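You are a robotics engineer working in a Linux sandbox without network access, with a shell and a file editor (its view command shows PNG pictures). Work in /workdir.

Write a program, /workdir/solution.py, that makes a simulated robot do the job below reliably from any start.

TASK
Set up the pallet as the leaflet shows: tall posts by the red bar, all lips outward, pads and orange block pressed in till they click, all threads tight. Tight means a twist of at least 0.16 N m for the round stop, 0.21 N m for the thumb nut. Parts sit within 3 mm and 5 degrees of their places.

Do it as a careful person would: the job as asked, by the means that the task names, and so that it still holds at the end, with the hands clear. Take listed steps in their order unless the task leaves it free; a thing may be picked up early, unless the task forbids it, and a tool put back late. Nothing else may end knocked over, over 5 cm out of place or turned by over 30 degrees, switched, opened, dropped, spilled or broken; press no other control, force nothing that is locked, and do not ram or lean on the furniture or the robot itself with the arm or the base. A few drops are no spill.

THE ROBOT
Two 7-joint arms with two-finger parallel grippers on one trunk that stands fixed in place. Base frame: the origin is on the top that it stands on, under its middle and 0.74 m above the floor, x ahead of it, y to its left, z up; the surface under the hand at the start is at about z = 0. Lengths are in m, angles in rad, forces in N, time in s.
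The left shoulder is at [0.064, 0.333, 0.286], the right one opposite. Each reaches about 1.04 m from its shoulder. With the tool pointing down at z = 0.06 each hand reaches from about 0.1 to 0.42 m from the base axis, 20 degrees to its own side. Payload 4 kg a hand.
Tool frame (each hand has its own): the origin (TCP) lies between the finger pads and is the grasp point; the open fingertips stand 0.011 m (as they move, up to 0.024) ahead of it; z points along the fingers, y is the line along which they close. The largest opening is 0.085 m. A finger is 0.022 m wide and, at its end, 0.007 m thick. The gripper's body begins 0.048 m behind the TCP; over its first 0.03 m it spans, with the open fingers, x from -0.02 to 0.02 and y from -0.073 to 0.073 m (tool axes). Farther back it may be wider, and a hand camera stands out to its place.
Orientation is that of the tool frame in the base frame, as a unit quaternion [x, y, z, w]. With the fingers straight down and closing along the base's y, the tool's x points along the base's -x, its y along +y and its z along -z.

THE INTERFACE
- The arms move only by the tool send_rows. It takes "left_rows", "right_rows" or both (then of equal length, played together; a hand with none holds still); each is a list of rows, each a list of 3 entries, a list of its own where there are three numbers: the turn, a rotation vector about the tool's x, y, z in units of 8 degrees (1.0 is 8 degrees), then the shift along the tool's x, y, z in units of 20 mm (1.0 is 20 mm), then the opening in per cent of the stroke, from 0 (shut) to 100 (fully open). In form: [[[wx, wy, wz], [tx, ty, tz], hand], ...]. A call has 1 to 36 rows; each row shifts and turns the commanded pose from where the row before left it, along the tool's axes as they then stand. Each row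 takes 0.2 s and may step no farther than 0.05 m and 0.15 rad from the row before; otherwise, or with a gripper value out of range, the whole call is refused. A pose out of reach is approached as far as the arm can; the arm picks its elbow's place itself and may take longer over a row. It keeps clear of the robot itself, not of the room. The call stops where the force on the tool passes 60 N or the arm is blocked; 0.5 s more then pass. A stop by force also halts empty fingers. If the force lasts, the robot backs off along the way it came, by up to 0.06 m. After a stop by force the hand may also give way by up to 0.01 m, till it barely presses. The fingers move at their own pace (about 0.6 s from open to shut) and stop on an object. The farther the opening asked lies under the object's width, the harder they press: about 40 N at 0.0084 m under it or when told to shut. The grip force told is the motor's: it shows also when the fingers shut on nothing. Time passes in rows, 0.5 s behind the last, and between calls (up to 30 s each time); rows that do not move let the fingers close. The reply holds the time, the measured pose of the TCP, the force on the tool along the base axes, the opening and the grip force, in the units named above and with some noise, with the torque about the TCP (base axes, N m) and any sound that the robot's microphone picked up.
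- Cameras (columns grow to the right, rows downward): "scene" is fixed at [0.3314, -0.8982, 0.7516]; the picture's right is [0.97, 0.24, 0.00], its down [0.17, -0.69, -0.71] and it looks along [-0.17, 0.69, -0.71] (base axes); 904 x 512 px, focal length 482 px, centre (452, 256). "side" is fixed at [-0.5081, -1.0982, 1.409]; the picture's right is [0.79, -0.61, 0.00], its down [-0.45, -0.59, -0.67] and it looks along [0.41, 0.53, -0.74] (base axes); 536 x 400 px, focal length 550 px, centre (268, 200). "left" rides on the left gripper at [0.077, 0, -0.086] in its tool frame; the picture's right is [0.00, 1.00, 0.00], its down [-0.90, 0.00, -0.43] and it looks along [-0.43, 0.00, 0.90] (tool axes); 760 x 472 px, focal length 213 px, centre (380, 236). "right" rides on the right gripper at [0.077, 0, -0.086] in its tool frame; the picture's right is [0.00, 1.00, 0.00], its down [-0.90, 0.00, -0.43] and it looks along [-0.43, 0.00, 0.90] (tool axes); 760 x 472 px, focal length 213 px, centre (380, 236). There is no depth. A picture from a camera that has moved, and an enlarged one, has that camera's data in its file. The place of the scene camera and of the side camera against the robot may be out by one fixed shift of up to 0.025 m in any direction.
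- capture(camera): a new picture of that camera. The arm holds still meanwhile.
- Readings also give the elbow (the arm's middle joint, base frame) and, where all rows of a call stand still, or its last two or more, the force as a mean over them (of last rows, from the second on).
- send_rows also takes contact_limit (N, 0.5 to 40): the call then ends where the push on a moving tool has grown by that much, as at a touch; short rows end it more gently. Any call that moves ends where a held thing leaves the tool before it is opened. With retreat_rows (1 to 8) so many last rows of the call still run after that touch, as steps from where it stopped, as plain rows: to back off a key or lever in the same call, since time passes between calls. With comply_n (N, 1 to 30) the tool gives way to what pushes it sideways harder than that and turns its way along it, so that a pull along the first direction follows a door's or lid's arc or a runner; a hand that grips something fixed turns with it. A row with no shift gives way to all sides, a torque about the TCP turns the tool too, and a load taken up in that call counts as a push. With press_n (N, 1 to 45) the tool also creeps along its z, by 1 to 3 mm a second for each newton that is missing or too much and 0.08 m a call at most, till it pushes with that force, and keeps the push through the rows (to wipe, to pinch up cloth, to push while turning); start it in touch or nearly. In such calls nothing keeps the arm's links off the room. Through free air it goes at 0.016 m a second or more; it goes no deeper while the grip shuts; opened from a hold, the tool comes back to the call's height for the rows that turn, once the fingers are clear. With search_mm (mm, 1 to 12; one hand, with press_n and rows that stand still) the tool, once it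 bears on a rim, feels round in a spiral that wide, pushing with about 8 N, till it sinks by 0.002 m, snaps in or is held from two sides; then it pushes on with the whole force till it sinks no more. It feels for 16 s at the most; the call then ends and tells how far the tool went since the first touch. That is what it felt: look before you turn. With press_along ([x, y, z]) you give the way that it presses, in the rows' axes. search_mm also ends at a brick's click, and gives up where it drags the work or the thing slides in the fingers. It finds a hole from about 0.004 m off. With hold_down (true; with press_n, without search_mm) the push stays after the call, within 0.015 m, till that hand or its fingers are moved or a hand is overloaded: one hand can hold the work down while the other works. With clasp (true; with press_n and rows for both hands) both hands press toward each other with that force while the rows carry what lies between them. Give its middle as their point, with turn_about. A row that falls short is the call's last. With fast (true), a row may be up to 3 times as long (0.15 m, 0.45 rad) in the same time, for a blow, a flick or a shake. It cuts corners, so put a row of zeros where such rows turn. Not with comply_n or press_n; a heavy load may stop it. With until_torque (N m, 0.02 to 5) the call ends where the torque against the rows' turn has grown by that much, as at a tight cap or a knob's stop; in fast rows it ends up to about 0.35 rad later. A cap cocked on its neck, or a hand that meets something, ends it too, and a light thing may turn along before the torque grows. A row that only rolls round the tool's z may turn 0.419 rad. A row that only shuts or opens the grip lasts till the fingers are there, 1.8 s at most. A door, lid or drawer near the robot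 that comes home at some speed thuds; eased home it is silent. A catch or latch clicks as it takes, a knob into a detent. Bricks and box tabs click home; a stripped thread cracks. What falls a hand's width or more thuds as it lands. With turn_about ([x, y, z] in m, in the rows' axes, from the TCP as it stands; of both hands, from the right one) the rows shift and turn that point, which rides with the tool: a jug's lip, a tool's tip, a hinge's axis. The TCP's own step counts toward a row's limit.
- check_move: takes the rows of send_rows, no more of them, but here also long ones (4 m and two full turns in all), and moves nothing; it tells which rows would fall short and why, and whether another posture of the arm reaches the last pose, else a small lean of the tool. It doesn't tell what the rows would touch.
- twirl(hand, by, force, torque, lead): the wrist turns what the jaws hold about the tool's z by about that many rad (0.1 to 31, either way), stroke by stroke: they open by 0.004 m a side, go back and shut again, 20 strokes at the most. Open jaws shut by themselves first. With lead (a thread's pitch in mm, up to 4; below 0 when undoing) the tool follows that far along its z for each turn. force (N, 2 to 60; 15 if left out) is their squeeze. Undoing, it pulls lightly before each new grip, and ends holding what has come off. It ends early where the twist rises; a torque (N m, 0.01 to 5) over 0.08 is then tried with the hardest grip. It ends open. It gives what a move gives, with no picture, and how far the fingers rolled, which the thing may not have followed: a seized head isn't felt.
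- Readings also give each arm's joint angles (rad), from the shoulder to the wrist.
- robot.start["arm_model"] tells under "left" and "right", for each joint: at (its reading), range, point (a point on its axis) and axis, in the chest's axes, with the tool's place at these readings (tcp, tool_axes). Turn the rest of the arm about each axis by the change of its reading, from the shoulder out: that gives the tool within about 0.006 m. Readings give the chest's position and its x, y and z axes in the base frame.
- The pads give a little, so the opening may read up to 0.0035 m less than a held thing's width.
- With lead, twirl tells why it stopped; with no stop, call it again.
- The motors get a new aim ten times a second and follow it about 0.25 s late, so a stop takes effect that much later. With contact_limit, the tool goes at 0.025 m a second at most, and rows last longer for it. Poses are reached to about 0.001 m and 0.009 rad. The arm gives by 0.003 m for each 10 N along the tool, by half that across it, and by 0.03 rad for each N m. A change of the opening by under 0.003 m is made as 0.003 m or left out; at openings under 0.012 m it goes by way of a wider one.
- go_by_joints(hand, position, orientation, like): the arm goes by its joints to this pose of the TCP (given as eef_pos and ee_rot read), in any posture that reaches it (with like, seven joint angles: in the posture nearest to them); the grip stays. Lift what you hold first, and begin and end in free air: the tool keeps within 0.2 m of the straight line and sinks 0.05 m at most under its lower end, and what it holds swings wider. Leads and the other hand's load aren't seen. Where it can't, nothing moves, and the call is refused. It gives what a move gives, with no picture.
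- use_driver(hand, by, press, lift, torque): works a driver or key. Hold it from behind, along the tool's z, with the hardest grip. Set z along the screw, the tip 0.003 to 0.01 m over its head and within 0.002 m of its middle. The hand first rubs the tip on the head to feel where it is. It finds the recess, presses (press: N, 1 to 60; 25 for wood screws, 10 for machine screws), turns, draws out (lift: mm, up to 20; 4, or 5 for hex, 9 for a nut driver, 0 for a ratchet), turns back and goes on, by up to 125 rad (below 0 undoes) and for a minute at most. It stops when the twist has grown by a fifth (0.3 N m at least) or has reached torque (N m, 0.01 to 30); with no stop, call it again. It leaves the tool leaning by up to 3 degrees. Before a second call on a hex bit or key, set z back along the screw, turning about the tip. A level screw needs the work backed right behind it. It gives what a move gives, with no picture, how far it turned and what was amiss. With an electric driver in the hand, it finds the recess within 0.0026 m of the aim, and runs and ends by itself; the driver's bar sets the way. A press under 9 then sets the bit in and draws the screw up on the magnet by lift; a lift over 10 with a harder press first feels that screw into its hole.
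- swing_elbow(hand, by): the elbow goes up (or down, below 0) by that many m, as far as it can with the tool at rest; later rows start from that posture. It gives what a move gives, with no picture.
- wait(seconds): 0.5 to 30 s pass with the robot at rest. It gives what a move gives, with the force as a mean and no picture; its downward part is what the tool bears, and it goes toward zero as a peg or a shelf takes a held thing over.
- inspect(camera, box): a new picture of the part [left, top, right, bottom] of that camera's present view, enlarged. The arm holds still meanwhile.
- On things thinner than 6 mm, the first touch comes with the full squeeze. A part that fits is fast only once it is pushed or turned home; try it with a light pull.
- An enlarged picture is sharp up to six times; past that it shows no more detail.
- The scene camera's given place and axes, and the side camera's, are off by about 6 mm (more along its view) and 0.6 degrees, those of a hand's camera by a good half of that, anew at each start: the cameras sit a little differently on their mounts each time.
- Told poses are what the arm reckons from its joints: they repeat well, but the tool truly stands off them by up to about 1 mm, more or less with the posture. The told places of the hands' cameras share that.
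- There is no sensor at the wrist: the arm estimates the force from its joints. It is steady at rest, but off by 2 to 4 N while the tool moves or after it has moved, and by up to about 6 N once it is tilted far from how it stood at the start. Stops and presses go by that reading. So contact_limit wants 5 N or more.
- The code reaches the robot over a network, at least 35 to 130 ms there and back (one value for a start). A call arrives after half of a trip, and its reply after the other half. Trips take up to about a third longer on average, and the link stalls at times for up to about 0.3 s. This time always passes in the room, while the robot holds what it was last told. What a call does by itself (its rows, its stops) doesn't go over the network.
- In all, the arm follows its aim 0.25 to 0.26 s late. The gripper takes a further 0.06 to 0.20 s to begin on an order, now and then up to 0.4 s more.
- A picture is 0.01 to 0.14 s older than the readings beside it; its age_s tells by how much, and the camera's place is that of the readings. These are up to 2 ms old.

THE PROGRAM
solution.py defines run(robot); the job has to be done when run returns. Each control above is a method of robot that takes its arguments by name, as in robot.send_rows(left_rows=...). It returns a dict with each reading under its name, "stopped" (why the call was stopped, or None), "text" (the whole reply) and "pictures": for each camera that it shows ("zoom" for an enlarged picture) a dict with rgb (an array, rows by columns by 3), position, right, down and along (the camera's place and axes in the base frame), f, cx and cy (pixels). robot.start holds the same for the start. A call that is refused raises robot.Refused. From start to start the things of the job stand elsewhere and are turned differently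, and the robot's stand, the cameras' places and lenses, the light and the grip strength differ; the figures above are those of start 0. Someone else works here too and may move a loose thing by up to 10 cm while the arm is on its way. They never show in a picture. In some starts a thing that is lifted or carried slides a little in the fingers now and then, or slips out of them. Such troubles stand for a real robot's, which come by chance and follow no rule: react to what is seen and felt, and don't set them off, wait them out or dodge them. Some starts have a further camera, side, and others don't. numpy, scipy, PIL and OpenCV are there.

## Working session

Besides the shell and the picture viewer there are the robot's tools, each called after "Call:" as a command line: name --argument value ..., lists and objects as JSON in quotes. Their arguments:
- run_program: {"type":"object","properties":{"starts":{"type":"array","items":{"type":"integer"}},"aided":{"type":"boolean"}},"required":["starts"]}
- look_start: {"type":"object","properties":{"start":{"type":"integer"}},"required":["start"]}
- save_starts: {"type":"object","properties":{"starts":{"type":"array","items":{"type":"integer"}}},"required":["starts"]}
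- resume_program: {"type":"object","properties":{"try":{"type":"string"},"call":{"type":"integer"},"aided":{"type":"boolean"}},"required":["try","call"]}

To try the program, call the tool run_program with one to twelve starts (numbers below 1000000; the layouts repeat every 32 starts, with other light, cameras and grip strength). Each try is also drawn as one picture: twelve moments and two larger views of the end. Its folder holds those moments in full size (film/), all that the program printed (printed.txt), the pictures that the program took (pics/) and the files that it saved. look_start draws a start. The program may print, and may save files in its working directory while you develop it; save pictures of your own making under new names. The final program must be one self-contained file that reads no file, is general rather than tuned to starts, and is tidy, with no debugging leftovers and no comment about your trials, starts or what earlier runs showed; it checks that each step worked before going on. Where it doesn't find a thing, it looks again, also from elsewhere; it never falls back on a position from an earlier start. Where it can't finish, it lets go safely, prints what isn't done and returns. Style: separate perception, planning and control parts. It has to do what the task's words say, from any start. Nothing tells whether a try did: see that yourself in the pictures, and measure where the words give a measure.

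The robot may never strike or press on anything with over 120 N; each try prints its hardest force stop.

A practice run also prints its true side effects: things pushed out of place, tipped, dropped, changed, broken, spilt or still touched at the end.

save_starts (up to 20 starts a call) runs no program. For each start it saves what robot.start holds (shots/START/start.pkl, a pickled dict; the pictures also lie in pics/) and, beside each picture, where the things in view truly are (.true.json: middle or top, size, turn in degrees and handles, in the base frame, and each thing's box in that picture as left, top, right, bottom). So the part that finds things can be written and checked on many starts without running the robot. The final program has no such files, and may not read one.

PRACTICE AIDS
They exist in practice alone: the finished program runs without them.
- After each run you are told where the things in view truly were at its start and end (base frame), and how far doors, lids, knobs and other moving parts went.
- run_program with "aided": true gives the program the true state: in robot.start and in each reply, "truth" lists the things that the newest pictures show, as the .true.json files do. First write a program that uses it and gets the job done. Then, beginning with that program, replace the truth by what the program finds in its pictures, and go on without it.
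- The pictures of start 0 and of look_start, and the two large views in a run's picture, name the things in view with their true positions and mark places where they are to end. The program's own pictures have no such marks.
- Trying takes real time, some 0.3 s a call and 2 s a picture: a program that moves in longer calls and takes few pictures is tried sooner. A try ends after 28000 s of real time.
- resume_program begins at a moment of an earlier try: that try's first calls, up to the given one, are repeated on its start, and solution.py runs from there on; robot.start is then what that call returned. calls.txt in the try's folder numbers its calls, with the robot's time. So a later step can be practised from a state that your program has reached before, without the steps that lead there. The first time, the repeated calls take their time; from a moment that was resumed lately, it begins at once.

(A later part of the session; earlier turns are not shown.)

```bash
cd /workdir && ls runs/051_start108 runs/051_start108/film && cmp solution.py runs/051_start108/solution.py && cat > /tmp/chk.py <<'EOF'
import numpy as np,sys
# deck x y yaw | tall x y yaw (2) | short (2) | bar x y yaw | pads x y z (4) | block x y yaw | stop x y | nuts x y (2)
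E={
102:"228 107 165|308 143 -15 279 35 165|192 175 -15 163 66 165|352 73 165|307 140 80 192 172 58 164 69 58 280 38 80|236 105 -16|120 136|359 101 344 46",
103:"228 -5 -75|266 75 -75 157 47 105|187 -70 104 296 -41 -76|196 118 -75|263 75 80 190 -69 58 293 -42 58 160 47 80|226 3 -75|257 -113|223 126 169 112",
104:"243 100 -76|281 180 -75 172 152 103|202 35 104 311 63 -76|212 225 -76|175 153 80 308 62 58 278 179 80 205 36 58|241 108 105|271 -9|185 217 239 231",
105:"247 87 0|179 30 -180 178 142 0|299 31 -180 299 143 0|118 86 0|299 140 58 178 139 80 299 34 58 179 33 80|239 87 -180|359 87|119 58 119 114",
106:"234 5 -68|157 47 112 260 89 -68|306 -22 -68 202 -64 112|186 124 -68|257 88 80 159 49 80 303 -23 58 205 -63 58|231 13 -68|277 -98|160 113 212 135",
107:"174 -149 3|109 -208 -177 103 -96 3|223 -90 3 229 -202 -177|46 -156 -177|109 -205 80 229 -199 58 224 -93 58 103 -99 80|166 -149 -178|286 -143|48 -183 45 -127",
108:"284 109 -86|223 173 94 334 181 -86|343 62 -86 231 52 94|273 237 -85|340 61 58 331 181 80 234 53 58 226 173 80|283 117 95|292 -3|302 239 246 234",
109:"255 -148 -16|174 -184 164 205 -76 -17|289 -217 164 320 -109 -16|132 -114 -16|204 -79 80 290 -214 58 175 -181 80 320 -111 58|247 -146 164|363 -179|140 -86 124 -140",
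110:"290 100 -90|346 168 -90 234 168 89|345 48 -90 233 48 90|290 228 90|343 168 80 342 48 58 236 48 58 237 168 80|290 108 90|290 -12|262 228 318 228",
111:"321 216 -100|277 293 80 388 273 -100|367 155 -100 257 174 80|343 342 -100|280 292 80 260 174 58 385 273 80 364 155 58|322 223 -100|301 105|315 346 371 337"}
for s,t in E.items():
    d,tall,short,bar,pads,block,stop,nuts=[np.array(x.split(),float) for x in t.split('|')]
    a=np.radians(d[2]); R=np.array([[np.cos(a),np.sin(a)],[-np.sin(a),np.cos(a)]]); loc=lambda p:R@(p[:2]-d[:2])
    off=[];ang=[]; w=lambda x,m:abs((x+m/2)%m-m/2)
    for ps,x in ((tall,-68),(short,52)):
        for p in ps.reshape(2,3):
            q=loc(p); off.append(np.hypot(q[0]-x,abs(q[1])-56)); ang.append(w(p[2]-d[2]-(0 if q[1]>0 else 180),360))
    for p,x in ((bar,-128),(block,-8)): q=loc(p); off.append(np.hypot(q[0]-x,q[1])); ang.append(w(p[2]-d[2],180))
    for p in pads.reshape(4,3): q=loc(p); off.append(np.hypot(q[0]-(-68 if p[2]==80 else 52),abs(q[1])-53))
    q=loc(stop); off.append(np.hypot(q[0]-112,q[1]))
    for p in nuts.reshape(2,2): q=loc(p); off.append(np.hypot(q[0]+128,abs(q[1])-28))
    print(s,'worst place %.1f mm, worst turn %.0f deg'%(max(off),max(ang)))
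EOF
python3 /tmp/chk.py
```

```text
runs/051_start108:
calls.txt
film
film.png
pics
printed.txt
solution.py

runs/051_start108/film:
00_0s.png
01_48s.png
02_94s.png
03_165s.png
04_264s.png
05_420s.png
06_597s.png
07_830s.png
08_1026s.png
09_1273s.png
10_1486s.png
11_1807s.png
102 worst place 0.9 mm, worst turn 1 deg
103 worst place 1.5 mm, worst turn 1 deg
104 worst place 1.3 mm, worst turn 1 deg
105 worst place 1.4 mm, worst turn 0 deg
106 worst place 1.3 mm, worst turn 0 deg
107 worst place 0.9 mm, worst turn 1 deg
108 worst place 2.1 mm, worst turn 1 deg
109 worst place 1.3 mm, worst turn 1 deg
110 worst place 1.0 mm, worst turn 1 deg
111 worst place 1.1 mm, worst turn 0 deg
```

View /workdir/runs/051_start108/film.png

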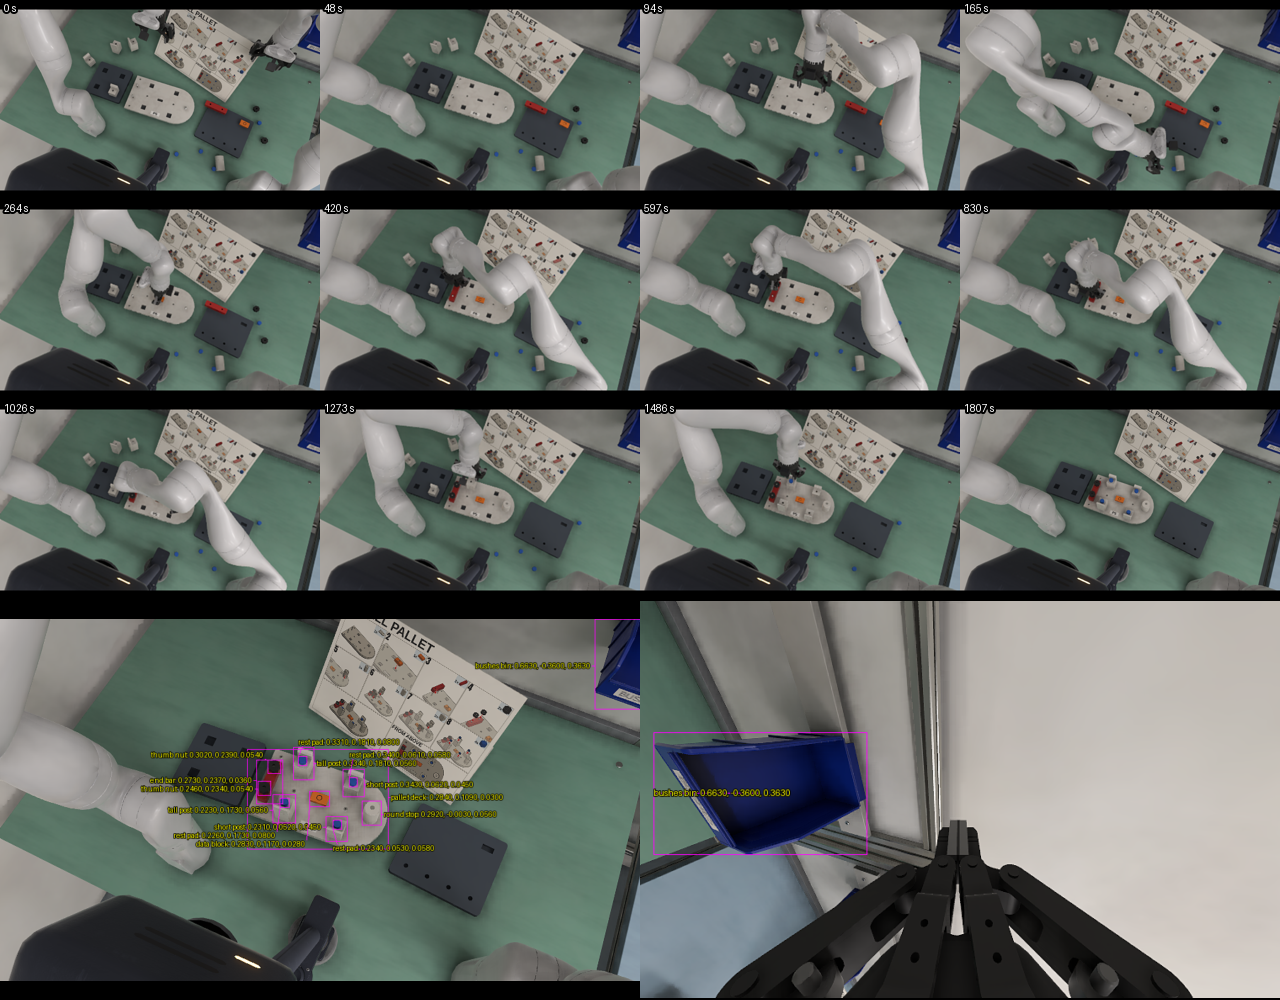

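Call:
run_program --starts '[112,113,114,115,116,117,118,119,120,121,122,123]'

```text
start 112: the program ran to its end; ended at 1795 s after 841 calls; force stops 0; side effects: none; picture: runs/052_start112/film.png
truly, at the start (base frame, m): pallet deck middle [0.297, -0.019, 0.03], turned 84.0 degrees; tall post middle [0.325, 0.44, 0.017], turned -98.0 degrees; tall post middle [0.429, 0.203, 0.042], turned -18.0 degrees; short post middle [0.061, 0.202, 0.031], turned 77.0 degrees; short post middle [0.246, 0.137, 0.019], turned 20.0 degrees; end bar middle [0.352, -0.249, 0.024], turned -93.0 degrees; rest pad middle [0.131, -0.26, 0.009], turned -164.0 degrees; rest pad middle [0.228, -0.28, 0.015], turned -90.0 degrees; rest pad middle [0.228, -0.33, 0.015], turned -90.0 degrees; rest pad middle [0.286, -0.455, 0.009], turned -155.0 degrees; data block middle [0.502, -0.371, 0.01], turned -144.0 degrees; round stop middle [0.389, -0.438, 0.018], turned 156.0 degrees; thumb nut middle [0.168, -0.326, 0.009], turned -141.0 degrees; thumb nut middle [0.168, -0.412, 0.009], turned -93.0 degrees; leaflet middle [0.563, -0.065, 0.133], turned -83.0 degrees; bushes bin middle [0.663, -0.46, 0.363], turned -90.0 degrees
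truly, at the end (base frame, m): pallet deck middle [0.298, -0.019, 0.03], turned 84.0 degrees; tall post middle [0.346, -0.093, 0.056], turned -96.0 degrees; tall post middle [0.235, -0.081, 0.056], turned 84.0 degrees; short post middle [0.248, 0.038, 0.045], turned 84.0 degrees; short post middle [0.359, 0.026, 0.045], turned -96.0 degrees; end bar middle [0.284, -0.147, 0.036], turned -96.0 degrees; rest pad middle [0.238, -0.082, 0.08], turned -62.0 degrees; rest pad middle [0.356, 0.026, 0.058], turned 141.0 degrees; rest pad middle [0.251, 0.038, 0.058], turned -10.0 degrees; rest pad middle [0.343, -0.093, 0.08], turned -114.0 degrees; data block middle [0.297, -0.027, 0.028], turned 84.0 degrees; round stop middle [0.31, 0.092, 0.056], turned 62.0 degrees; thumb nut middle [0.312, -0.15, 0.054], turned -35.0 degrees; thumb nut middle [0.256, -0.144, 0.054], turned 56.0 degrees; bushes bin middle [0.663, -0.46, 0.363], turned -90.0 degrees; dowels bin middle [0.663, 0.46, 0.363], turned -90.0 degrees
The pallet is set up.

start 113: the program ran to its end; ended at 1924 s after 956 calls; force stops 0; side effects: none; picture: runs/052_start113/film.png
truly, at the start (base frame, m): pallet deck middle [0.217, -0.131, 0.03], turned 1.0 degrees; tall post middle [0.476, 0.209, 0.042], turned 125.0 degrees; tall post middle [0.434, -0.007, 0.034], turned -5.0 degrees; short post middle [0.087, 0.13, 0.031], turned -12.0 degrees; short post middle [0.266, 0.027, 0.037], turned -82.0 degrees; end bar middle [0.367, -0.432, 0.024], turned -78.0 degrees; rest pad middle [0.296, -0.295, 0.009], turned 14.0 degrees; rest pad middle [0.228, -0.48, 0.015], turned -90.0 degrees; rest pad middle [0.071, -0.458, 0.009], turned 115.0 degrees; rest pad middle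 [0.167, -0.561, 0.009], turned -10.0 degrees; data block middle [0.383, -0.697, 0.01], turned 164.0 degrees; round stop middle [0.361, -0.373, 0.025], turned 25.0 degrees; thumb nut middle [0.219, -0.301, 0.009], turned 95.0 degrees; thumb nut middle [0.354, -0.637, 0.009], turned 28.0 degrees; leaflet middle [0.557, -0.17, 0.133], turned -88.0 degrees; bushes bin middle [0.663, -0.66, 0.363], turned -90.0 degrees
truly, at the end (base frame, m): pallet deck middle [0.217, -0.131, 0.03], turned 1.0 degrees; tall post middle [0.148, -0.076, 0.056], turned 1.0 degrees; tall post middle [0.149, -0.189, 0.056], turned -179.0 degrees; short post middle [0.27, -0.186, 0.045], turned -179.0 degrees; short post middle [0.268, -0.075, 0.045], turned 0.0 degrees; end bar middle [0.089, -0.133, 0.036], turned -179.0 degrees; rest pad middle [0.149, -0.186, 0.08], turned -1.0 degrees; rest pad middle [0.148, -0.079, 0.08], turned 47.0 degrees; rest pad middle [0.27, -0.183, 0.058], turned -77.0 degrees; rest pad middle [0.268, -0.078, 0.058], turned -97.0 degrees; data block middle [0.209, -0.131, 0.028], turned 0.0 degrees; round stop middle [0.329, -0.13, 0.056], turned -71.0 degrees; thumb nut middle [0.089, -0.161, 0.054], turned -28.0 degrees; thumb nut middle [0.088, -0.105, 0.054], turned 153.0 degrees; dowels bin middle [0.663, 0.26, 0.363], turned -90.0 degrees
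Trying again: the nut was not gripped as planned.
Trying again: the short post has dropped from the fingers.
The pallet is set up.

start 114: the program ran to its end; ended at 1784 s after 821 calls; force stops 0; side effects: none; picture: runs/052_start114/film.png
truly, at the start (base frame, m): pallet deck middle [0.236, 0.099, 0.03], turned 165.0 degrees; tall post middle [0.355, 0.483, 0.042], turned -123.0 degrees; tall post middle [0.443, 0.353, 0.042], turned 86.0 degrees; short post middle [0.129, 0.389, 0.019], turned -94.0 degrees; short post middle [0.237, 0.283, 0.037], turned -90.0 degrees; end bar middle [0.36, -0.154, 0.024], turned -97.0 degrees; rest pad middle [0.114, -0.178, 0.009], turned 15.0 degrees; rest pad middle [0.237, -0.213, 0.015], turned -91.0 degrees; rest pad middle [0.237, -0.263, 0.015], turned -91.0 degrees; rest pad middle [0.197, -0.426, 0.009], turned -131.0 degrees; data block middle [0.356, -0.308, 0.016], turned -91.0 degrees; round stop middle [0.154, -0.29, 0.018], turned 175.0 degrees; thumb nut middle [0.301, -0.203, 0.022], turned 133.0 degrees; thumb nut middle [0.396, -0.392, 0.009], turned -71.0 degrees; bushes bin middle [0.663, -0.41, 0.363], turned -90.0 degrees; leaflet middle [0.548, 0.059, 0.133], turned -97.0 degrees
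truly, at the end (base frame, m): pallet deck middle [0.236, 0.099, 0.03], turned 165.0 degrees; tall post middle [0.317, 0.136, 0.056], turned -15.0 degrees; tall post middle [0.288, 0.027, 0.056], turned 165.0 degrees; short post middle [0.201, 0.167, 0.045], turned -15.0 degrees; short post middle [0.171, 0.058, 0.045], turned 165.0 degrees; end bar middle [0.36, 0.066, 0.036], turned -15.0 degrees; rest pad middle [0.316, 0.133, 0.08], turned 154.0 degrees; rest pad middle [0.172, 0.061, 0.058], turned 110.0 degrees; rest pad middle [0.2, 0.164, 0.058], turned -56.0 degrees; rest pad middle [0.289, 0.03, 0.08], turned 57.0 degrees; data block middle [0.244, 0.097, 0.028], turned -15.0 degrees; round stop middle [0.128, 0.128, 0.056], turned -99.0 degrees; thumb nut middle [0.353, 0.039, 0.054], turned -176.0 degrees; thumb nut middle [0.367, 0.093, 0.054], turned 138.0 degrees; bushes bin middle [0.663, -0.41, 0.363], turned -90.0 degrees; dowels bin middle [0.663, 0.51, 0.363], turned -90.0 degrees
Trying again: the short post has shifted.
The pallet is set up.

start 115: the program ran to its end; ended at 1996 s after 985 calls; force stops 0; side effects: none; picture: runs/052_start115/film.png
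truly, at the start (base frame, m): pallet deck middle [0.216, -0.092, 0.03], turned 90.0 degrees; tall post middle [0.358, 0.35, 0.042], turned -12.0 degrees; tall post middle [0.367, 0.133, 0.048], turned -82.0 degrees; short post middle [0.12, 0.241, 0.031], turned -101.0 degrees; short post middle [0.117, 0.117, 0.031], turned 25.0 degrees; end bar middle [0.32, -0.333, 0.024], turned -90.0 degrees; rest pad middle [0.165, -0.296, 0.009], turned -41.0 degrees; rest pad middle [0.296, -0.271, 0.009], turned 42.0 degrees; rest pad middle [0.134, -0.37, 0.009], turned 157.0 degrees; rest pad middle [0.22, -0.542, 0.009], turned -11.0 degrees; data block middle [0.346, -0.531, 0.01], turned -3.0 degrees; round stop middle [0.49, -0.322, 0.018], turned 37.0 degrees; thumb nut middle [0.424, -0.11, 0.009], turned -51.0 degrees; thumb nut middle [0.407, -0.55, 0.009], turned -131.0 degrees; bushes bin middle [0.663, -0.56, 0.363], turned -90.0 degrees; leaflet middle [0.581, -0.081, 0.133], turned -92.0 degrees
truly, at the end (base frame, m): pallet deck middle [0.216, -0.093, 0.03], turned 90.0 degrees; tall post middle [0.16, -0.161, 0.056], turned 90.0 degrees; tall post middle [0.272, -0.161, 0.056], turned -90.0 degrees; short post middle [0.273, -0.041, 0.045], turned -90.0 degrees; short post middle [0.16, -0.041, 0.045], turned 89.0 degrees; end bar middle [0.216, -0.221, 0.036], turned -90.0 degrees; rest pad middle [0.269, -0.161, 0.08], turned -11.0 degrees; rest pad middle [0.163, -0.161, 0.08], turned 160.0 degrees; rest pad middle [0.27, -0.041, 0.058], turned 145.0 degrees; rest pad middle [0.163, -0.041, 0.058], turned 11.0 degrees; data block middle [0.216, -0.101, 0.028], turned 90.0 degrees; round stop middle [0.217, 0.019, 0.056], turned -98.0 degrees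; thumb nut middle [0.188, -0.221, 0.054], turned -73.0 degrees; thumb nut middle [0.244, -0.221, 0.054], turned -21.0 degrees; dowels bin middle [0.663, 0.36, 0.363], turned -90.0 degrees; bushes bin middle [0.663, -0.56, 0.363], turned -90.0 degrees
Trying again: the bar was not gripped as planned.
Trying again: the nut has dropped from the fingers.
Trying again: the nut is not where it was.
The pallet is set up.

start 116: the program ran to its end; ended at 1792 s after 876 calls; force stops 0; side effects: none; picture: runs/052_start116/film.png
truly, at the start (base frame, m): pallet deck middle [0.175, 0.037, 0.03], turned 90.0 degrees; tall post middle [0.265, 0.434, 0.042], turned 148.0 degrees; tall post middle [0.335, 0.245, 0.048], turned -90.0 degrees; short post middle [0.141, 0.404, 0.019], turned 70.0 degrees; short post middle [0.121, 0.249, 0.031], turned -158.0 degrees; end bar middle [0.304, -0.195, 0.023], turned 8.0 degrees; rest pad middle [0.361, -0.098, 0.009], turned -146.0 degrees; rest pad middle [0.228, -0.28, 0.015], turned -90.0 degrees; rest pad middle [0.228, -0.33, 0.015], turned -90.0 degrees; rest pad middle [0.195, -0.445, 0.009], turned 121.0 degrees; data block middle [0.454, -0.412, 0.01], turned -37.0 degrees; round stop middle [0.253, -0.449, 0.018], turned -84.0 degrees; thumb nut middle [0.167, -0.333, 0.009], turned -65.0 degrees; thumb nut middle [0.3, -0.465, 0.009], turned 95.0 degrees; bushes bin middle [0.663, -0.46, 0.363], turned -90.0 degrees; leaflet middle [0.555, 0.032, 0.133], turned -85.0 degrees
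truly, at the end (base frame, m): pallet deck middle [0.175, 0.037, 0.03], turned 90.0 degrees; tall post middle [0.231, -0.031, 0.056], turned -90.0 degrees; tall post middle [0.119, -0.031, 0.056], turned 90.0 degrees; short post middle [0.231, 0.089, 0.045], turned -90.0 degrees; short post middle [0.119, 0.089, 0.045], turned 90.0 degrees; end bar middle [0.175, -0.091, 0.036], turned -90.0 degrees; rest pad middle [0.122, 0.089, 0.058], turned 148.0 degrees; rest pad middle [0.122, -0.031, 0.08], turned -5.0 degrees; rest pad middle [0.228, 0.089, 0.058], turned 168.0 degrees; rest pad middle [0.228, -0.031, 0.08], turned 52.0 degrees; data block middle [0.175, 0.029, 0.028], turned 90.0 degrees; round stop middle [0.176, 0.149, 0.056], turned -80.0 degrees; thumb nut middle [0.203, -0.091, 0.054], turned 101.0 degrees; thumb nut middle [0.147, -0.091, 0.054], turned 147.0 degrees; bushes bin middle [0.663, -0.46, 0.363], turned -90.0 degrees; dowels bin middle [0.663, 0.46, 0.363], turned -90.0 degrees
Trying again: the pad is not where it was.
The pallet is set up.

start 117: the program ran to its end; ended at 1634 s after 733 calls; force stops 0; side effects: none; picture: runs/052_start117/film.png
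truly, at the start (base frame, m): pallet deck middle [0.17, 0.111, 0.03], turned 93.0 degrees; tall post middle [0.389, 0.446, 0.042], turned -161.0 degrees; tall post middle [0.395, 0.26, 0.042], turned 70.0 degrees; short post middle [0.275, 0.562, 0.031], turned -115.0 degrees; short post middle [0.185, 0.358, 0.037], turned -100.0 degrees; end bar middle [0.343, -0.151, 0.024], turned 163.0 degrees; rest pad middle [0.3, -0.017, 0.009], turned -112.0 degrees; rest pad middle [0.132, -0.151, 0.009], turned 92.0 degrees; rest pad middle [0.097, -0.112, 0.009], turned -74.0 degrees; rest pad middle [0.228, -0.28, 0.015], turned -90.0 degrees; data block middle [0.469, -0.259, 0.01], turned 163.0 degrees; round stop middle [0.379, 0.094, 0.018], turned 149.0 degrees; thumb nut middle [0.216, -0.369, 0.009], turned -101.0 degrees; thumb nut middle [0.174, -0.301, 0.009], turned -46.0 degrees; bushes bin middle [0.663, -0.36, 0.363], turned -90.0 degrees; leaflet middle [0.564, 0.099, 0.133], turned -84.0 degrees
truly, at the end (base frame, m): pallet deck middle [0.169, 0.111, 0.03], turned 93.0 degrees; tall post middle [0.228, 0.046, 0.056], turned -87.0 degrees; tall post middle [0.116, 0.04, 0.056], turned 93.0 degrees; short post middle [0.223, 0.165, 0.045], turned -87.0 degrees; short post middle [0.111, 0.16, 0.045], turned 91.0 degrees; end bar middle [0.175, -0.017, 0.036], turned -87.0 degrees; rest pad middle [0.22, 0.165, 0.058], turned 147.0 degrees; rest pad middle [0.119, 0.04, 0.08], turned -14.0 degrees; rest pad middle [0.225, 0.045, 0.08], turned 13.0 degrees; rest pad middle [0.114, 0.16, 0.058], turned 75.0 degrees; data block middle [0.169, 0.103, 0.028], turned 92.0 degrees; round stop middle [0.164, 0.223, 0.056], turned -49.0 degrees; thumb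 nut middle [0.203, -0.016, 0.054], turned -170.0 degrees; thumb nut middle [0.147, -0.018, 0.054], turned -78.0 degrees; bushes bin middle [0.663, -0.36, 0.363], turned -90.0 degrees; dowels bin middle [0.663, 0.56, 0.363], turned -90.0 degrees
The pallet is set up.

start 118: the program ran to its end; ended at 1842 s after 932 calls; force stops 0; side effects: none; picture: runs/052_start118/film.png
truly, at the start (base frame, m): pallet deck middle [0.244, -0.129, 0.03], turned 177.0 degrees; tall post middle [0.342, 0.246, 0.048], turned -87.0 degrees; tall post middle [0.426, 0.173, 0.017], turned 70.0 degrees; short post middle [0.087, 0.232, 0.031], turned -113.0 degrees; short post middle [0.142, 0.048, 0.031], turned 166.0 degrees; end bar middle [0.32, -0.333, 0.024], turned -90.0 degrees; rest pad middle [0.194, -0.259, 0.009], turned -89.0 degrees; rest pad middle [0.228, -0.38, 0.015], turned -90.0 degrees; rest pad middle [0.228, -0.43, 0.015], turned -90.0 degrees; rest pad middle [0.326, -0.536, 0.009], turned -137.0 degrees; data block middle [0.468, -0.448, 0.01], turned 52.0 degrees; round stop middle [0.159, -0.5, 0.018], turned -74.0 degrees; thumb nut middle [0.181, -0.557, 0.009], turned 171.0 degrees; thumb nut middle [0.154, -0.442, 0.009], turned 33.0 degrees; leaflet middle [0.569, 0.03, 0.133], turned -85.0 degrees; bushes bin middle [0.663, -0.56, 0.363], turned -90.0 degrees
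truly, at the end (base frame, m): pallet deck middle [0.244, -0.128, 0.03], turned 177.0 degrees; tall post middle [0.309, -0.188, 0.056], turned 178.0 degrees; tall post middle [0.314, -0.076, 0.056], turned -3.0 degrees; short post middle [0.195, -0.07, 0.045], turned -2.0 degrees; short post middle [0.189, -0.182, 0.045], turned 177.0 degrees; end bar middle [0.372, -0.135, 0.036], turned -3.0 degrees; rest pad middle [0.309, -0.185, 0.08], turned -105.0 degrees; rest pad middle [0.19, -0.179, 0.058], turned 49.0 degrees; rest pad middle [0.195, -0.073, 0.058], turned 52.0 degrees; rest pad middle [0.314, -0.079, 0.08], turned -154.0 degrees; data block middle [0.252, -0.129, 0.028], turned 177.0 degrees; round stop middle [0.132, -0.123, 0.056], turned 17.0 degrees; thumb nut middle [0.37, -0.163, 0.054], turned -165.0 degrees; thumb nut middle [0.373, -0.107, 0.054], turned 43.0 degrees; dowels bin middle [0.663, 0.36, 0.363], turned -90.0 degrees; bushes bin middle [0.663, -0.56, 0.363], turned -90.0 degrees
Trying again: the tall post has dropped from the fingers.
Trying again: the short post is not where it was.
Trying again: the short post is not where it was.
The pallet is set up.

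start 119: the program ran to its end; ended at 1797 s after 872 calls; force stops 0; side effects: none; picture: runs/052_start119/film.png
truly, at the start (base frame, m): pallet deck middle [0.351, -0.262, 0.03], turned -87.0 degrees; tall post middle [0.092, -0.623, 0.042], turned -177.0 degrees; tall post middle [0.095, -0.528, 0.042], turned -179.0 degrees; short post middle [0.305, -0.648, 0.031], turned 95.0 degrees; short post middle [0.37, -0.546, 0.017], turned -13.0 degrees; end bar middle [0.157, -0.018, 0.024], turned -78.0 degrees; rest pad middle [0.299, -0.05, 0.009], turned -155.0 degrees; rest pad middle [0.364, 0.029, 0.009], turned 145.0 degrees; rest pad middle [0.431, 0.088, 0.009], turned -79.0 degrees; rest pad middle [0.222, 0.13, 0.015], turned 90.0 degrees; data block middle [0.136, 0.229, 0.01], turned 86.0 degrees; round stop middle [0.024, 0.132, 0.018], turned 101.0 degrees; thumb nut middle [0.283, 0.017, 0.009], turned -99.0 degrees; thumb nut middle [0.276, 0.168, 0.009], turned 140.0 degrees; post holder middle [0.222, -0.534, 0.009], turned 89.0 degrees
truly, at the end (base frame, m): pallet deck middle [0.35, -0.262, 0.03], turned -87.0 degrees; tall post middle [0.291, -0.197, 0.056], turned 93.0 degrees; tall post middle [0.403, -0.19, 0.056], turned -86.0 degrees; short post middle [0.41, -0.31, 0.045], turned -87.0 degrees; short post middle [0.297, -0.317, 0.045], turned 93.0 degrees; end bar middle [0.343, -0.134, 0.036], turned 93.0 degrees; rest pad middle [0.407, -0.31, 0.058], turned 101.0 degrees; rest pad middle [0.294, -0.197, 0.08], turned 32.0 degrees; rest pad middle [0.4, -0.191, 0.08], turned -177.0 degrees; rest pad middle [0.3, -0.317, 0.058], turned -52.0 degrees; data block middle [0.35, -0.254, 0.028],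 turned -86.0 degrees; round stop middle [0.357, -0.373, 0.056], turned 121.0 degrees; thumb nut middle [0.315, -0.135, 0.054], turned 58.0 degrees; thumb nut middle [0.371, -0.132, 0.054], turned -77.0 degrees
Trying again: the block was not gripped as planned.
The pallet is set up.

start 120: the program ran to its end; ended at 1940 s after 982 calls; force stops 0; side effects: none; picture: runs/052_start120/film.png
truly, at the start (base frame, m): pallet deck middle [0.176, -0.074, 0.03], turned -92.0 degrees; tall post middle [0.408, 0.31, 0.042], turned -88.0 degrees; tall post middle [0.507, 0.13, 0.042], turned 9.0 degrees; short post middle [0.049, 0.151, 0.031], turned -56.0 degrees; short post middle [0.245, 0.145, 0.037], turned -90.0 degrees; end bar middle [0.326, -0.283, 0.024], turned -89.0 degrees; rest pad middle [0.144, -0.329, 0.009], turned 101.0 degrees; rest pad middle [0.185, -0.291, 0.009], turned 25.0 degrees; rest pad middle [0.159, -0.402, 0.009], turned -22.0 degrees; rest pad middle [0.318, -0.502, 0.009], turned -165.0 degrees; data block middle [0.368, -0.446, 0.016], turned -85.0 degrees; round stop middle [0.297, -0.418, 0.031], turned -178.0 degrees; thumb nut middle [0.226, -0.267, 0.014], turned 11.0 degrees; thumb nut middle [0.319, -0.56, 0.009], turned 9.0 degrees; leaflet middle [0.577, -0.153, 0.133], turned -92.0 degrees; pad board middle [0.304, -0.384, 0.007], turned -85.0 degrees
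truly, at the end (base frame, m): pallet deck middle [0.175, -0.075, 0.03], turned -91.0 degrees; tall post middle [0.233, -0.008, 0.056], turned -91.0 degrees; tall post middle [0.121, -0.005, 0.056], turned 89.0 degrees; short post middle [0.23, -0.128, 0.045], turned -92.0 degrees; short post middle [0.118, -0.126, 0.045], turned 89.0 degrees; end bar middle [0.179, 0.053, 0.036], turned 88.0 degrees; rest pad middle [0.227, -0.128, 0.058], turned 52.0 degrees; rest pad middle [0.23, -0.008, 0.08], turned -157.0 degrees; rest pad middle [0.124, -0.006, 0.08], turned 129.0 degrees; rest pad middle [0.121, -0.126, 0.058], turned 32.0 degrees; data block middle [0.175, -0.067, 0.028], turned -91.0 degrees; round stop middle [0.172, -0.187, 0.056], turned 122.0 degrees; thumb nut middle [0.15, 0.054, 0.054], turned -133.0 degrees; thumb nut middle [0.206, 0.053, 0.054], turned 120.0 degrees; dowels bin middle [0.663, 0.36, 0.363], turned -90.0 degrees; bushes bin middle [0.663, -0.56, 0.363], turned -90.0 degrees
Trying again: the stop has shifted.
Trying again: the tall post has dropped from the fingers.
The pallet is set up.

start 121: the program ran to its end; ended at 2633 s after 1332 calls; force stops 0; side effects: none; picture: runs/052_start121/film.png
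truly, at the start (base frame, m): pallet deck middle [0.286, 0.032, 0.03], turned -87.0 degrees; tall post middle [0.393, 0.433, 0.042], turned -120.0 degrees; tall post middle [0.428, 0.228, 0.042], turned 47.0 degrees; short post middle [0.177, 0.433, 0.031], turned -67.0 degrees; short post middle [0.245, 0.245, 0.037], turned -90.0 degrees; end bar middle [0.291, -0.23, 0.024], turned 119.0 degrees; rest pad middle [0.167, -0.211, 0.009], turned -104.0 degrees; rest pad middle [0.09, -0.137, 0.009], turned 59.0 degrees; rest pad middle [0.039, -0.24, 0.009], turned 0.0 degrees; rest pad middle [0.333, -0.454, 0.009], turned 169.0 degrees; data block middle [0.539, -0.303, 0.01], turned 137.0 degrees; round stop middle [0.153, -0.439, 0.018], turned -52.0 degrees; thumb nut middle [0.418, -0.075, 0.009], turned 157.0 degrees; thumb nut middle [0.158, -0.087, 0.009], turned -17.0 degrees; bushes bin middle [0.663, -0.46, 0.363], turned -90.0 degrees; leaflet middle [0.581, 0.092, 0.133], turned -90.0 degrees
truly, at the end (base frame, m): pallet deck middle [0.286, 0.033, 0.03], turned -87.0 degrees; tall post middle [0.339, 0.103, 0.056], turned -87.0 degrees; tall post middle [0.227, 0.098, 0.056], turned 93.0 degrees; short post middle [0.345, -0.017, 0.045], turned -87.0 degrees; short post middle [0.233, -0.022, 0.045], turned 93.0 degrees; end bar middle [0.279, 0.161, 0.036], turned -87.0 degrees; rest pad middle [0.236, -0.022, 0.058], turned 15.0 degrees; rest pad middle [0.23, 0.098, 0.08], turned -57.0 degrees; rest pad middle [0.336, 0.103, 0.08], turned -103.0 degrees; rest pad middle [0.342, -0.017, 0.058], turned 15.0 degrees; data block middle [0.285, 0.041, 0.028], turned 92.0 degrees; round stop middle [0.292, -0.079, 0.056], turned 127.0 degrees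; thumb nut middle [0.307, 0.162, 0.054], turned 94.0 degrees; thumb nut middle [0.251, 0.159, 0.054], turned 94.0 degrees; dowels bin middle [0.663, 0.46, 0.363], turned -90.0 degrees; bushes bin middle [0.663, -0.46, 0.363], turned -90.0 degrees
Looking again: not found: stop.
Trying again: the bar was not gripped as planned.
Trying again: the bar has dropped from the fingers.
Trying again: the stop has dropped from the fingers.
The pallet is set up.

start 122: the program ran to its end; ended at 1837 s after 877 calls; force stops 0; side effects: none; picture: runs/052_start122/film.png
truly, at the start (base frame, m): pallet deck middle [0.326, -0.189, 0.03], turned -102.0 degrees; tall post middle [0.333, 0.241, 0.042], turned 145.0 degrees; tall post middle [0.326, 0.037, 0.048], turned -93.0 degrees; short post middle [0.133, 0.083, 0.031], turned -60.0 degrees; short post middle [0.171, -0.122, 0.031], turned 136.0 degrees; end bar middle [0.38, -0.413, 0.024], turned 71.0 degrees; rest pad middle [0.248, -0.425, 0.015], turned -84.0 degrees; rest pad middle [0.138, -0.483, 0.009], turned 43.0 degrees; rest pad middle [0.064, -0.481, 0.009], turned -8.0 degrees; rest pad middle [0.052, -0.57, 0.009], turned -123.0 degrees; data block middle [0.113, -0.642, 0.01], turned 90.0 degrees; round stop middle [0.471, -0.719, 0.018], turned -65.0 degrees; thumb nut middle [0.142, -0.217, 0.009], turned -8.0 degrees; thumb nut middle [0.18, -0.388, 0.009], turned -100.0 degrees; leaflet middle [0.595, -0.237, 0.133], turned -90.0 degrees; dowels bin middle [0.663, 0.26, 0.363], turned -90.0 degrees
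truly, at the end (base frame, m): pallet deck middle [0.327, -0.189, 0.03], turned -102.0 degrees; tall post middle [0.395, -0.134, 0.056], turned -100.0 degrees; tall post middle [0.286, -0.112, 0.056], turned 78.0 degrees; short post middle [0.261, -0.229, 0.045], turned 78.0 degrees; short post middle [0.371, -0.252, 0.045], turned -103.0 degrees; end bar middle [0.353, -0.064, 0.036], turned 78.0 degrees; rest pad middle [0.289, -0.112, 0.08], turned -20.0 degrees; rest pad middle [0.368, -0.251, 0.058], turned 86.0 degrees; rest pad middle [0.264, -0.23, 0.058], turned 70.0 degrees; rest pad middle [0.393, -0.134, 0.08], turned -30.0 degrees; data block middle [0.328, -0.181, 0.028], turned -102.0 degrees; round stop middle [0.303, -0.299, 0.056], turned 106.0 degrees; thumb nut middle [0.38, -0.07, 0.054], turned 141.0 degrees; thumb nut middle [0.325, -0.058, 0.054], turned 49.0 degrees; dowels bin middle [0.663, 0.26, 0.363], turned -90.0 degrees
Trying again: the bar does not go in.
The pallet is set up.

start 123: the program ran to its end; ended at 2127 s after 1055 calls; force stops 0; side effects: none; picture: runs/052_start123/film.png
truly, at the start (base frame, m): pallet deck middle [0.201, 0.073, 0.03], turned 99.0 degrees; tall post middle [0.306, 0.47, 0.042], turned 125.0 degrees; tall post middle [0.335, 0.295, 0.048], turned -90.0 degrees; short post middle [0.189, 0.469, 0.031], turned -114.0 degrees; short post middle [0.147, 0.323, 0.031], turned -176.0 degrees; end bar middle [0.404, -0.17, 0.018], turned 142.0 degrees; rest pad middle [0.228, -0.18, 0.015], turned -90.0 degrees; rest pad middle [0.228, -0.23, 0.015], turned -90.0 degrees; rest pad middle [0.122, -0.251, 0.009], turned -100.0 degrees; rest pad middle [0.328, -0.41,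 0.009], turned -6.0 degrees; data block middle [0.408, -0.385, 0.01], turned 112.0 degrees; round stop middle [0.163, -0.395, 0.018], turned 125.0 degrees; thumb nut middle [0.399, -0.264, 0.009], turned 97.0 degrees; thumb nut middle [0.3, -0.186, 0.022], turned 51.0 degrees; leaflet middle [0.542, 0.153, 0.133], turned -94.0 degrees; bushes bin middle [0.663, -0.41, 0.363], turned -90.0 degrees
truly, at the end (base frame, m): pallet deck middle [0.202, 0.072, 0.03], turned 99.0 degrees; tall post middle [0.157, -0.003, 0.056], turned 99.0 degrees; tall post middle [0.268, 0.014, 0.056], turned -81.0 degrees; short post middle [0.25, 0.132, 0.045], turned -81.0 degrees; short post middle [0.139, 0.116, 0.045], turned 99.0 degrees; end bar middle [0.221, -0.054, 0.036], turned -81.0 degrees; rest pad middle [0.247, 0.132, 0.058], turned -91.0 degrees; rest pad middle [0.142, 0.116, 0.058], turned 64.0 degrees; rest pad middle [0.265, 0.013, 0.08], turned -160.0 degrees; rest pad middle [0.16, -0.002, 0.08], turned -3.0 degrees; data block middle [0.203, 0.064, 0.028], turned 99.0 degrees; round stop middle [0.185, 0.183, 0.056], turned -51.0 degrees; thumb nut middle [0.193, -0.058, 0.054], turned -108.0 degrees; thumb nut middle [0.249, -0.05, 0.054], turned 27.0 degrees; bushes bin middle [0.663, -0.41, 0.363], turned -90.0 degrees; dowels bin middle [0.663, 0.51, 0.363], turned -90.0 degrees
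Trying again: the block is not where it was.
Trying again: the block has dropped from the fingers.
Trying again: the tall post has shifted.
Trying again: the short post had to be left on the bench.
Trying again: the pad has shifted.
Trying again: the pad has dropped from the fingers.
The pallet is set up.
```

```bash
cd /workdir && python3 - <<'EOF'
s=open('/tmp/chk.py').read()
i=s.index('E={'); j=s.index('for s,t in E.items()')
E='''E={
112:"298 -19 84|346 -93 -96 235 -81 84|248 38 84 359 26 -96|284 -147 -96|238 -82 80 356 26 58 251 38 58 343 -93 80|297 -27 84|310 92|312 -150 256 -144",
113:"217 -131 1|148 -76 1 149 -189 -179|270 -186 -179 268 -75 0|89 -133 -179|149 -186 80 148 -79 80 270 -183 58 268 -78 58|209 -131 0|329 -130|89 -161 88 -105",
114:"236 99 165|317 136 -15 288 27 165|201 167 -15 171 58 165|360 66 -15|316 133 80 172 61 58 200 164 58 289 30 80|244 97 -15|128 128|353 39 367 93",
115:"216 -93 90|160 -161 90 272 -161 -90|273 -41 -90 160 -41 89|216 -221 -90|269 -161 80 163 -161 80 270 -41 58 163 -41 58|216 -101 90|217 19|188 -221 244 -221",
116:"175 37 90|231 -31 -90 119 -31 90|231 89 -90 119 89 90|175 -91 -90|122 89 58 122 -31 80 228 89 58 228 -31 80|175 29 90|176 149|203 -91 147 -91",
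117:"169 111 93|228 46 -87 116 40 93|223 165 -87 111 160 91|175 -17 -87|220 165 58 119 40 80 225 45 80 114 160 58|169 103 92|164 223|203 -16 147 -18",
118:"244 -128 177|309 -188 178 314 -76 -3|195 -70 -2 189 -182 177|372 -135 -3|309 -185 80 190 -179 58 195 -73 58 314 -79 80|252 -129 177|132 -123|370 -163 373 -107",
119:"350 -262 -87|291 -197 93 403 -190 -86|410 -310 -87 297 -317 93|343 -134 93|407 -310 58 294 -197 80 400 -191 80 300 -317 58|350 -254 -86|357 -373|315 -135 371 -132",
120:"175 -75 -91|233 -8 -91 121 -5 89|230 -128 -92 118 -126 89|179 53 88|227 -128 58 230 -8 80 124 -6 80 121 -126 58|175 -67 -91|172 -187|150 54 206 53",
121:"286 33 -87|339 103 -87 227 98 93|345 -17 -87 233 -22 93|279 161 -87|236 -22 58 230 98 80 336 103 80 342 -17 58|285 41 92|292 -79|307 162 251 159",
122:"327 -189 -102|395 -134 -100 286 -112 78|261 -229 78 371 -252 -103|353 -64 78|289 -112 80 368 -251 58 264 -230 58 393 -134 80|328 -181 -102|303 -299|380 -70 325 -58",
123:"202 72 99|157 -3 99 268 14 -81|250 132 -81 139 116 99|221 -54 -81|247 132 58 142 116 58 265 13 80 160 -2 80|203 64 99|185 183|193 -58 249 -50"}
'''
exec(s[:i]+E+s[j:])
EOF
cmp solution.py runs/052_start123/solution.py && echo same file
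cat runs/05[12]_start*/printed.txt | sed -E 's/the (tall post|short post|nut|stop|bar|block|pad) /the PART /' | sort | uniq -c | sort -rn; echo; grep -l -E "dropped" runs/05[12]_start*/printed.txt | wc -l;  grep -l -E "dropped|left on the bench" runs/05[12]_start*/printed.txt | wc -l
grep -n -E "^# [A-Z]|^class |^def run" solution.py | grep -E "# (Geometry|Perception|Planning|Control|The|Models|Shapes)|def run"; grep -n -i -E "start [0-9]|trial|debug|TODO:|pickle|open\(" solution.py
```

```text
112 worst place 1.2 mm, worst turn 0 deg
113 worst place 1.3 mm, worst turn 1 deg
114 worst place 1.1 mm, worst turn 0 deg
115 worst place 1.0 mm, worst turn 1 deg
116 worst place 1.0 mm, worst turn 0 deg
117 worst place 1.2 mm, worst turn 2 deg
118 worst place 1.1 mm, worst turn 1 deg
119 worst place 1.8 mm, worst turn 1 deg
120 worst place 1.8 mm, worst turn 1 deg
121 worst place 1.1 mm, worst turn 1 deg
122 worst place 1.2 mm, worst turn 2 deg
123 worst place 1.6 mm, worst turn 0 deg
same file
     22 The pallet is set up.
     15 Trying again: the PART has dropped from the fingers.
     11 Trying again: the PART is not where it was.
     11 Trying again: the PART has shifted.
      4 Trying again: the PART was not gripped as planned.
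      2 Trying again: the PART had to be left on the bench.
      1 Trying again: the PART was not reached.
      1 Trying again: the PART does not go in.
      1 Looking again: not found: stop.

10
10
25:# Geometry
370:# The bench's top, and what stands about it: x points to its back, y along it to the wall.
379:# The deck's top, and the holes, label and screws on it.
384:# The large things: their shape, the height of its origin, and the heights at which to look for it.
433:# The robot's body
601:# Perception
1290:# Planning
1876:# Control
2583:# The job
2586:# The leaflet's steps: the kind of part and its seat on the deck (mm, and the turn that puts a lip outward).
2730:def run(robot):
2647:                if self.todo() != todo:
```

View /workdir/runs/052_start122/film.png

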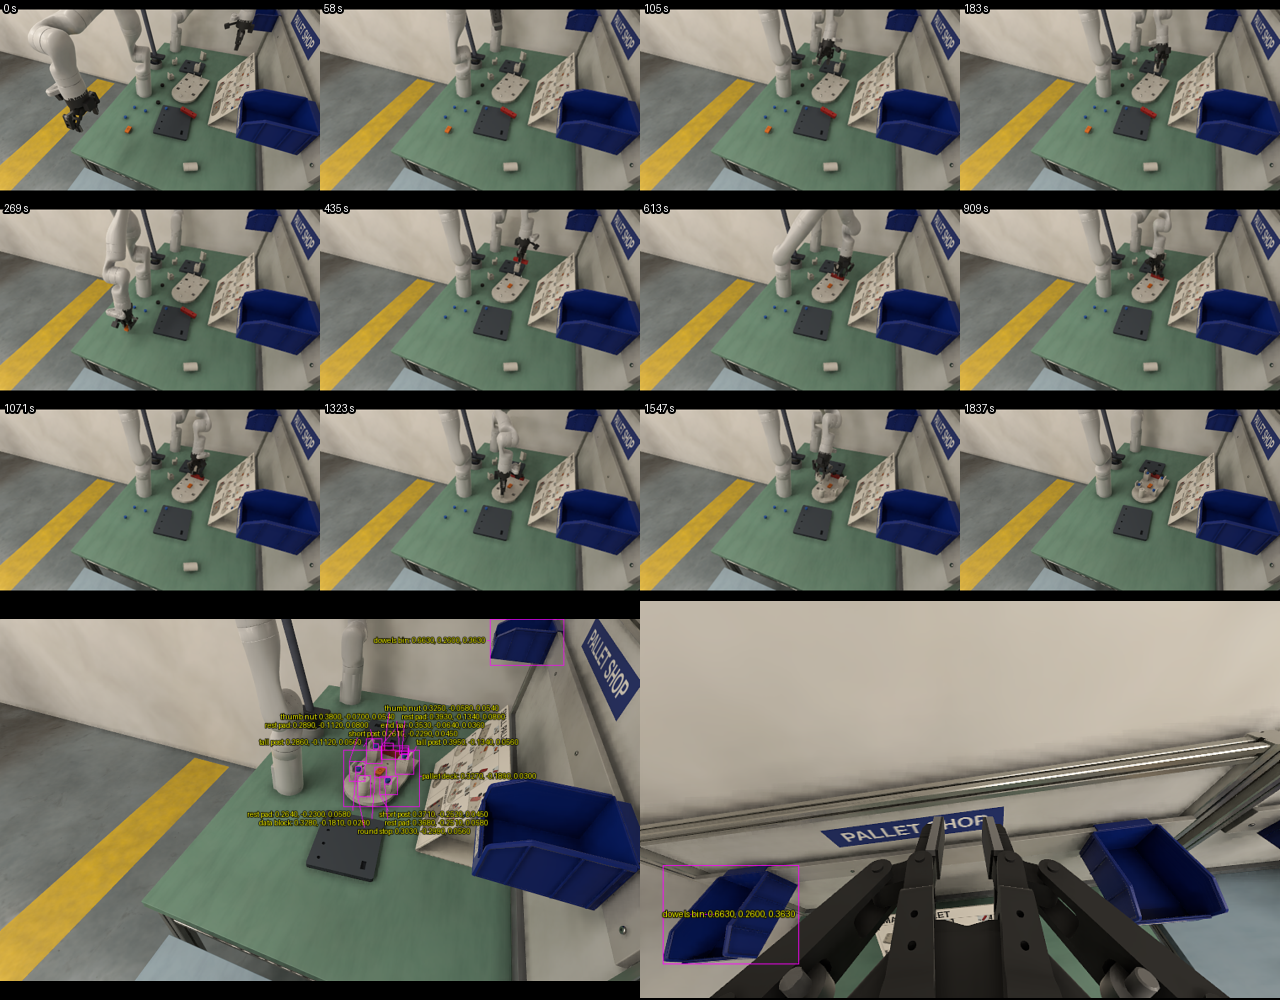

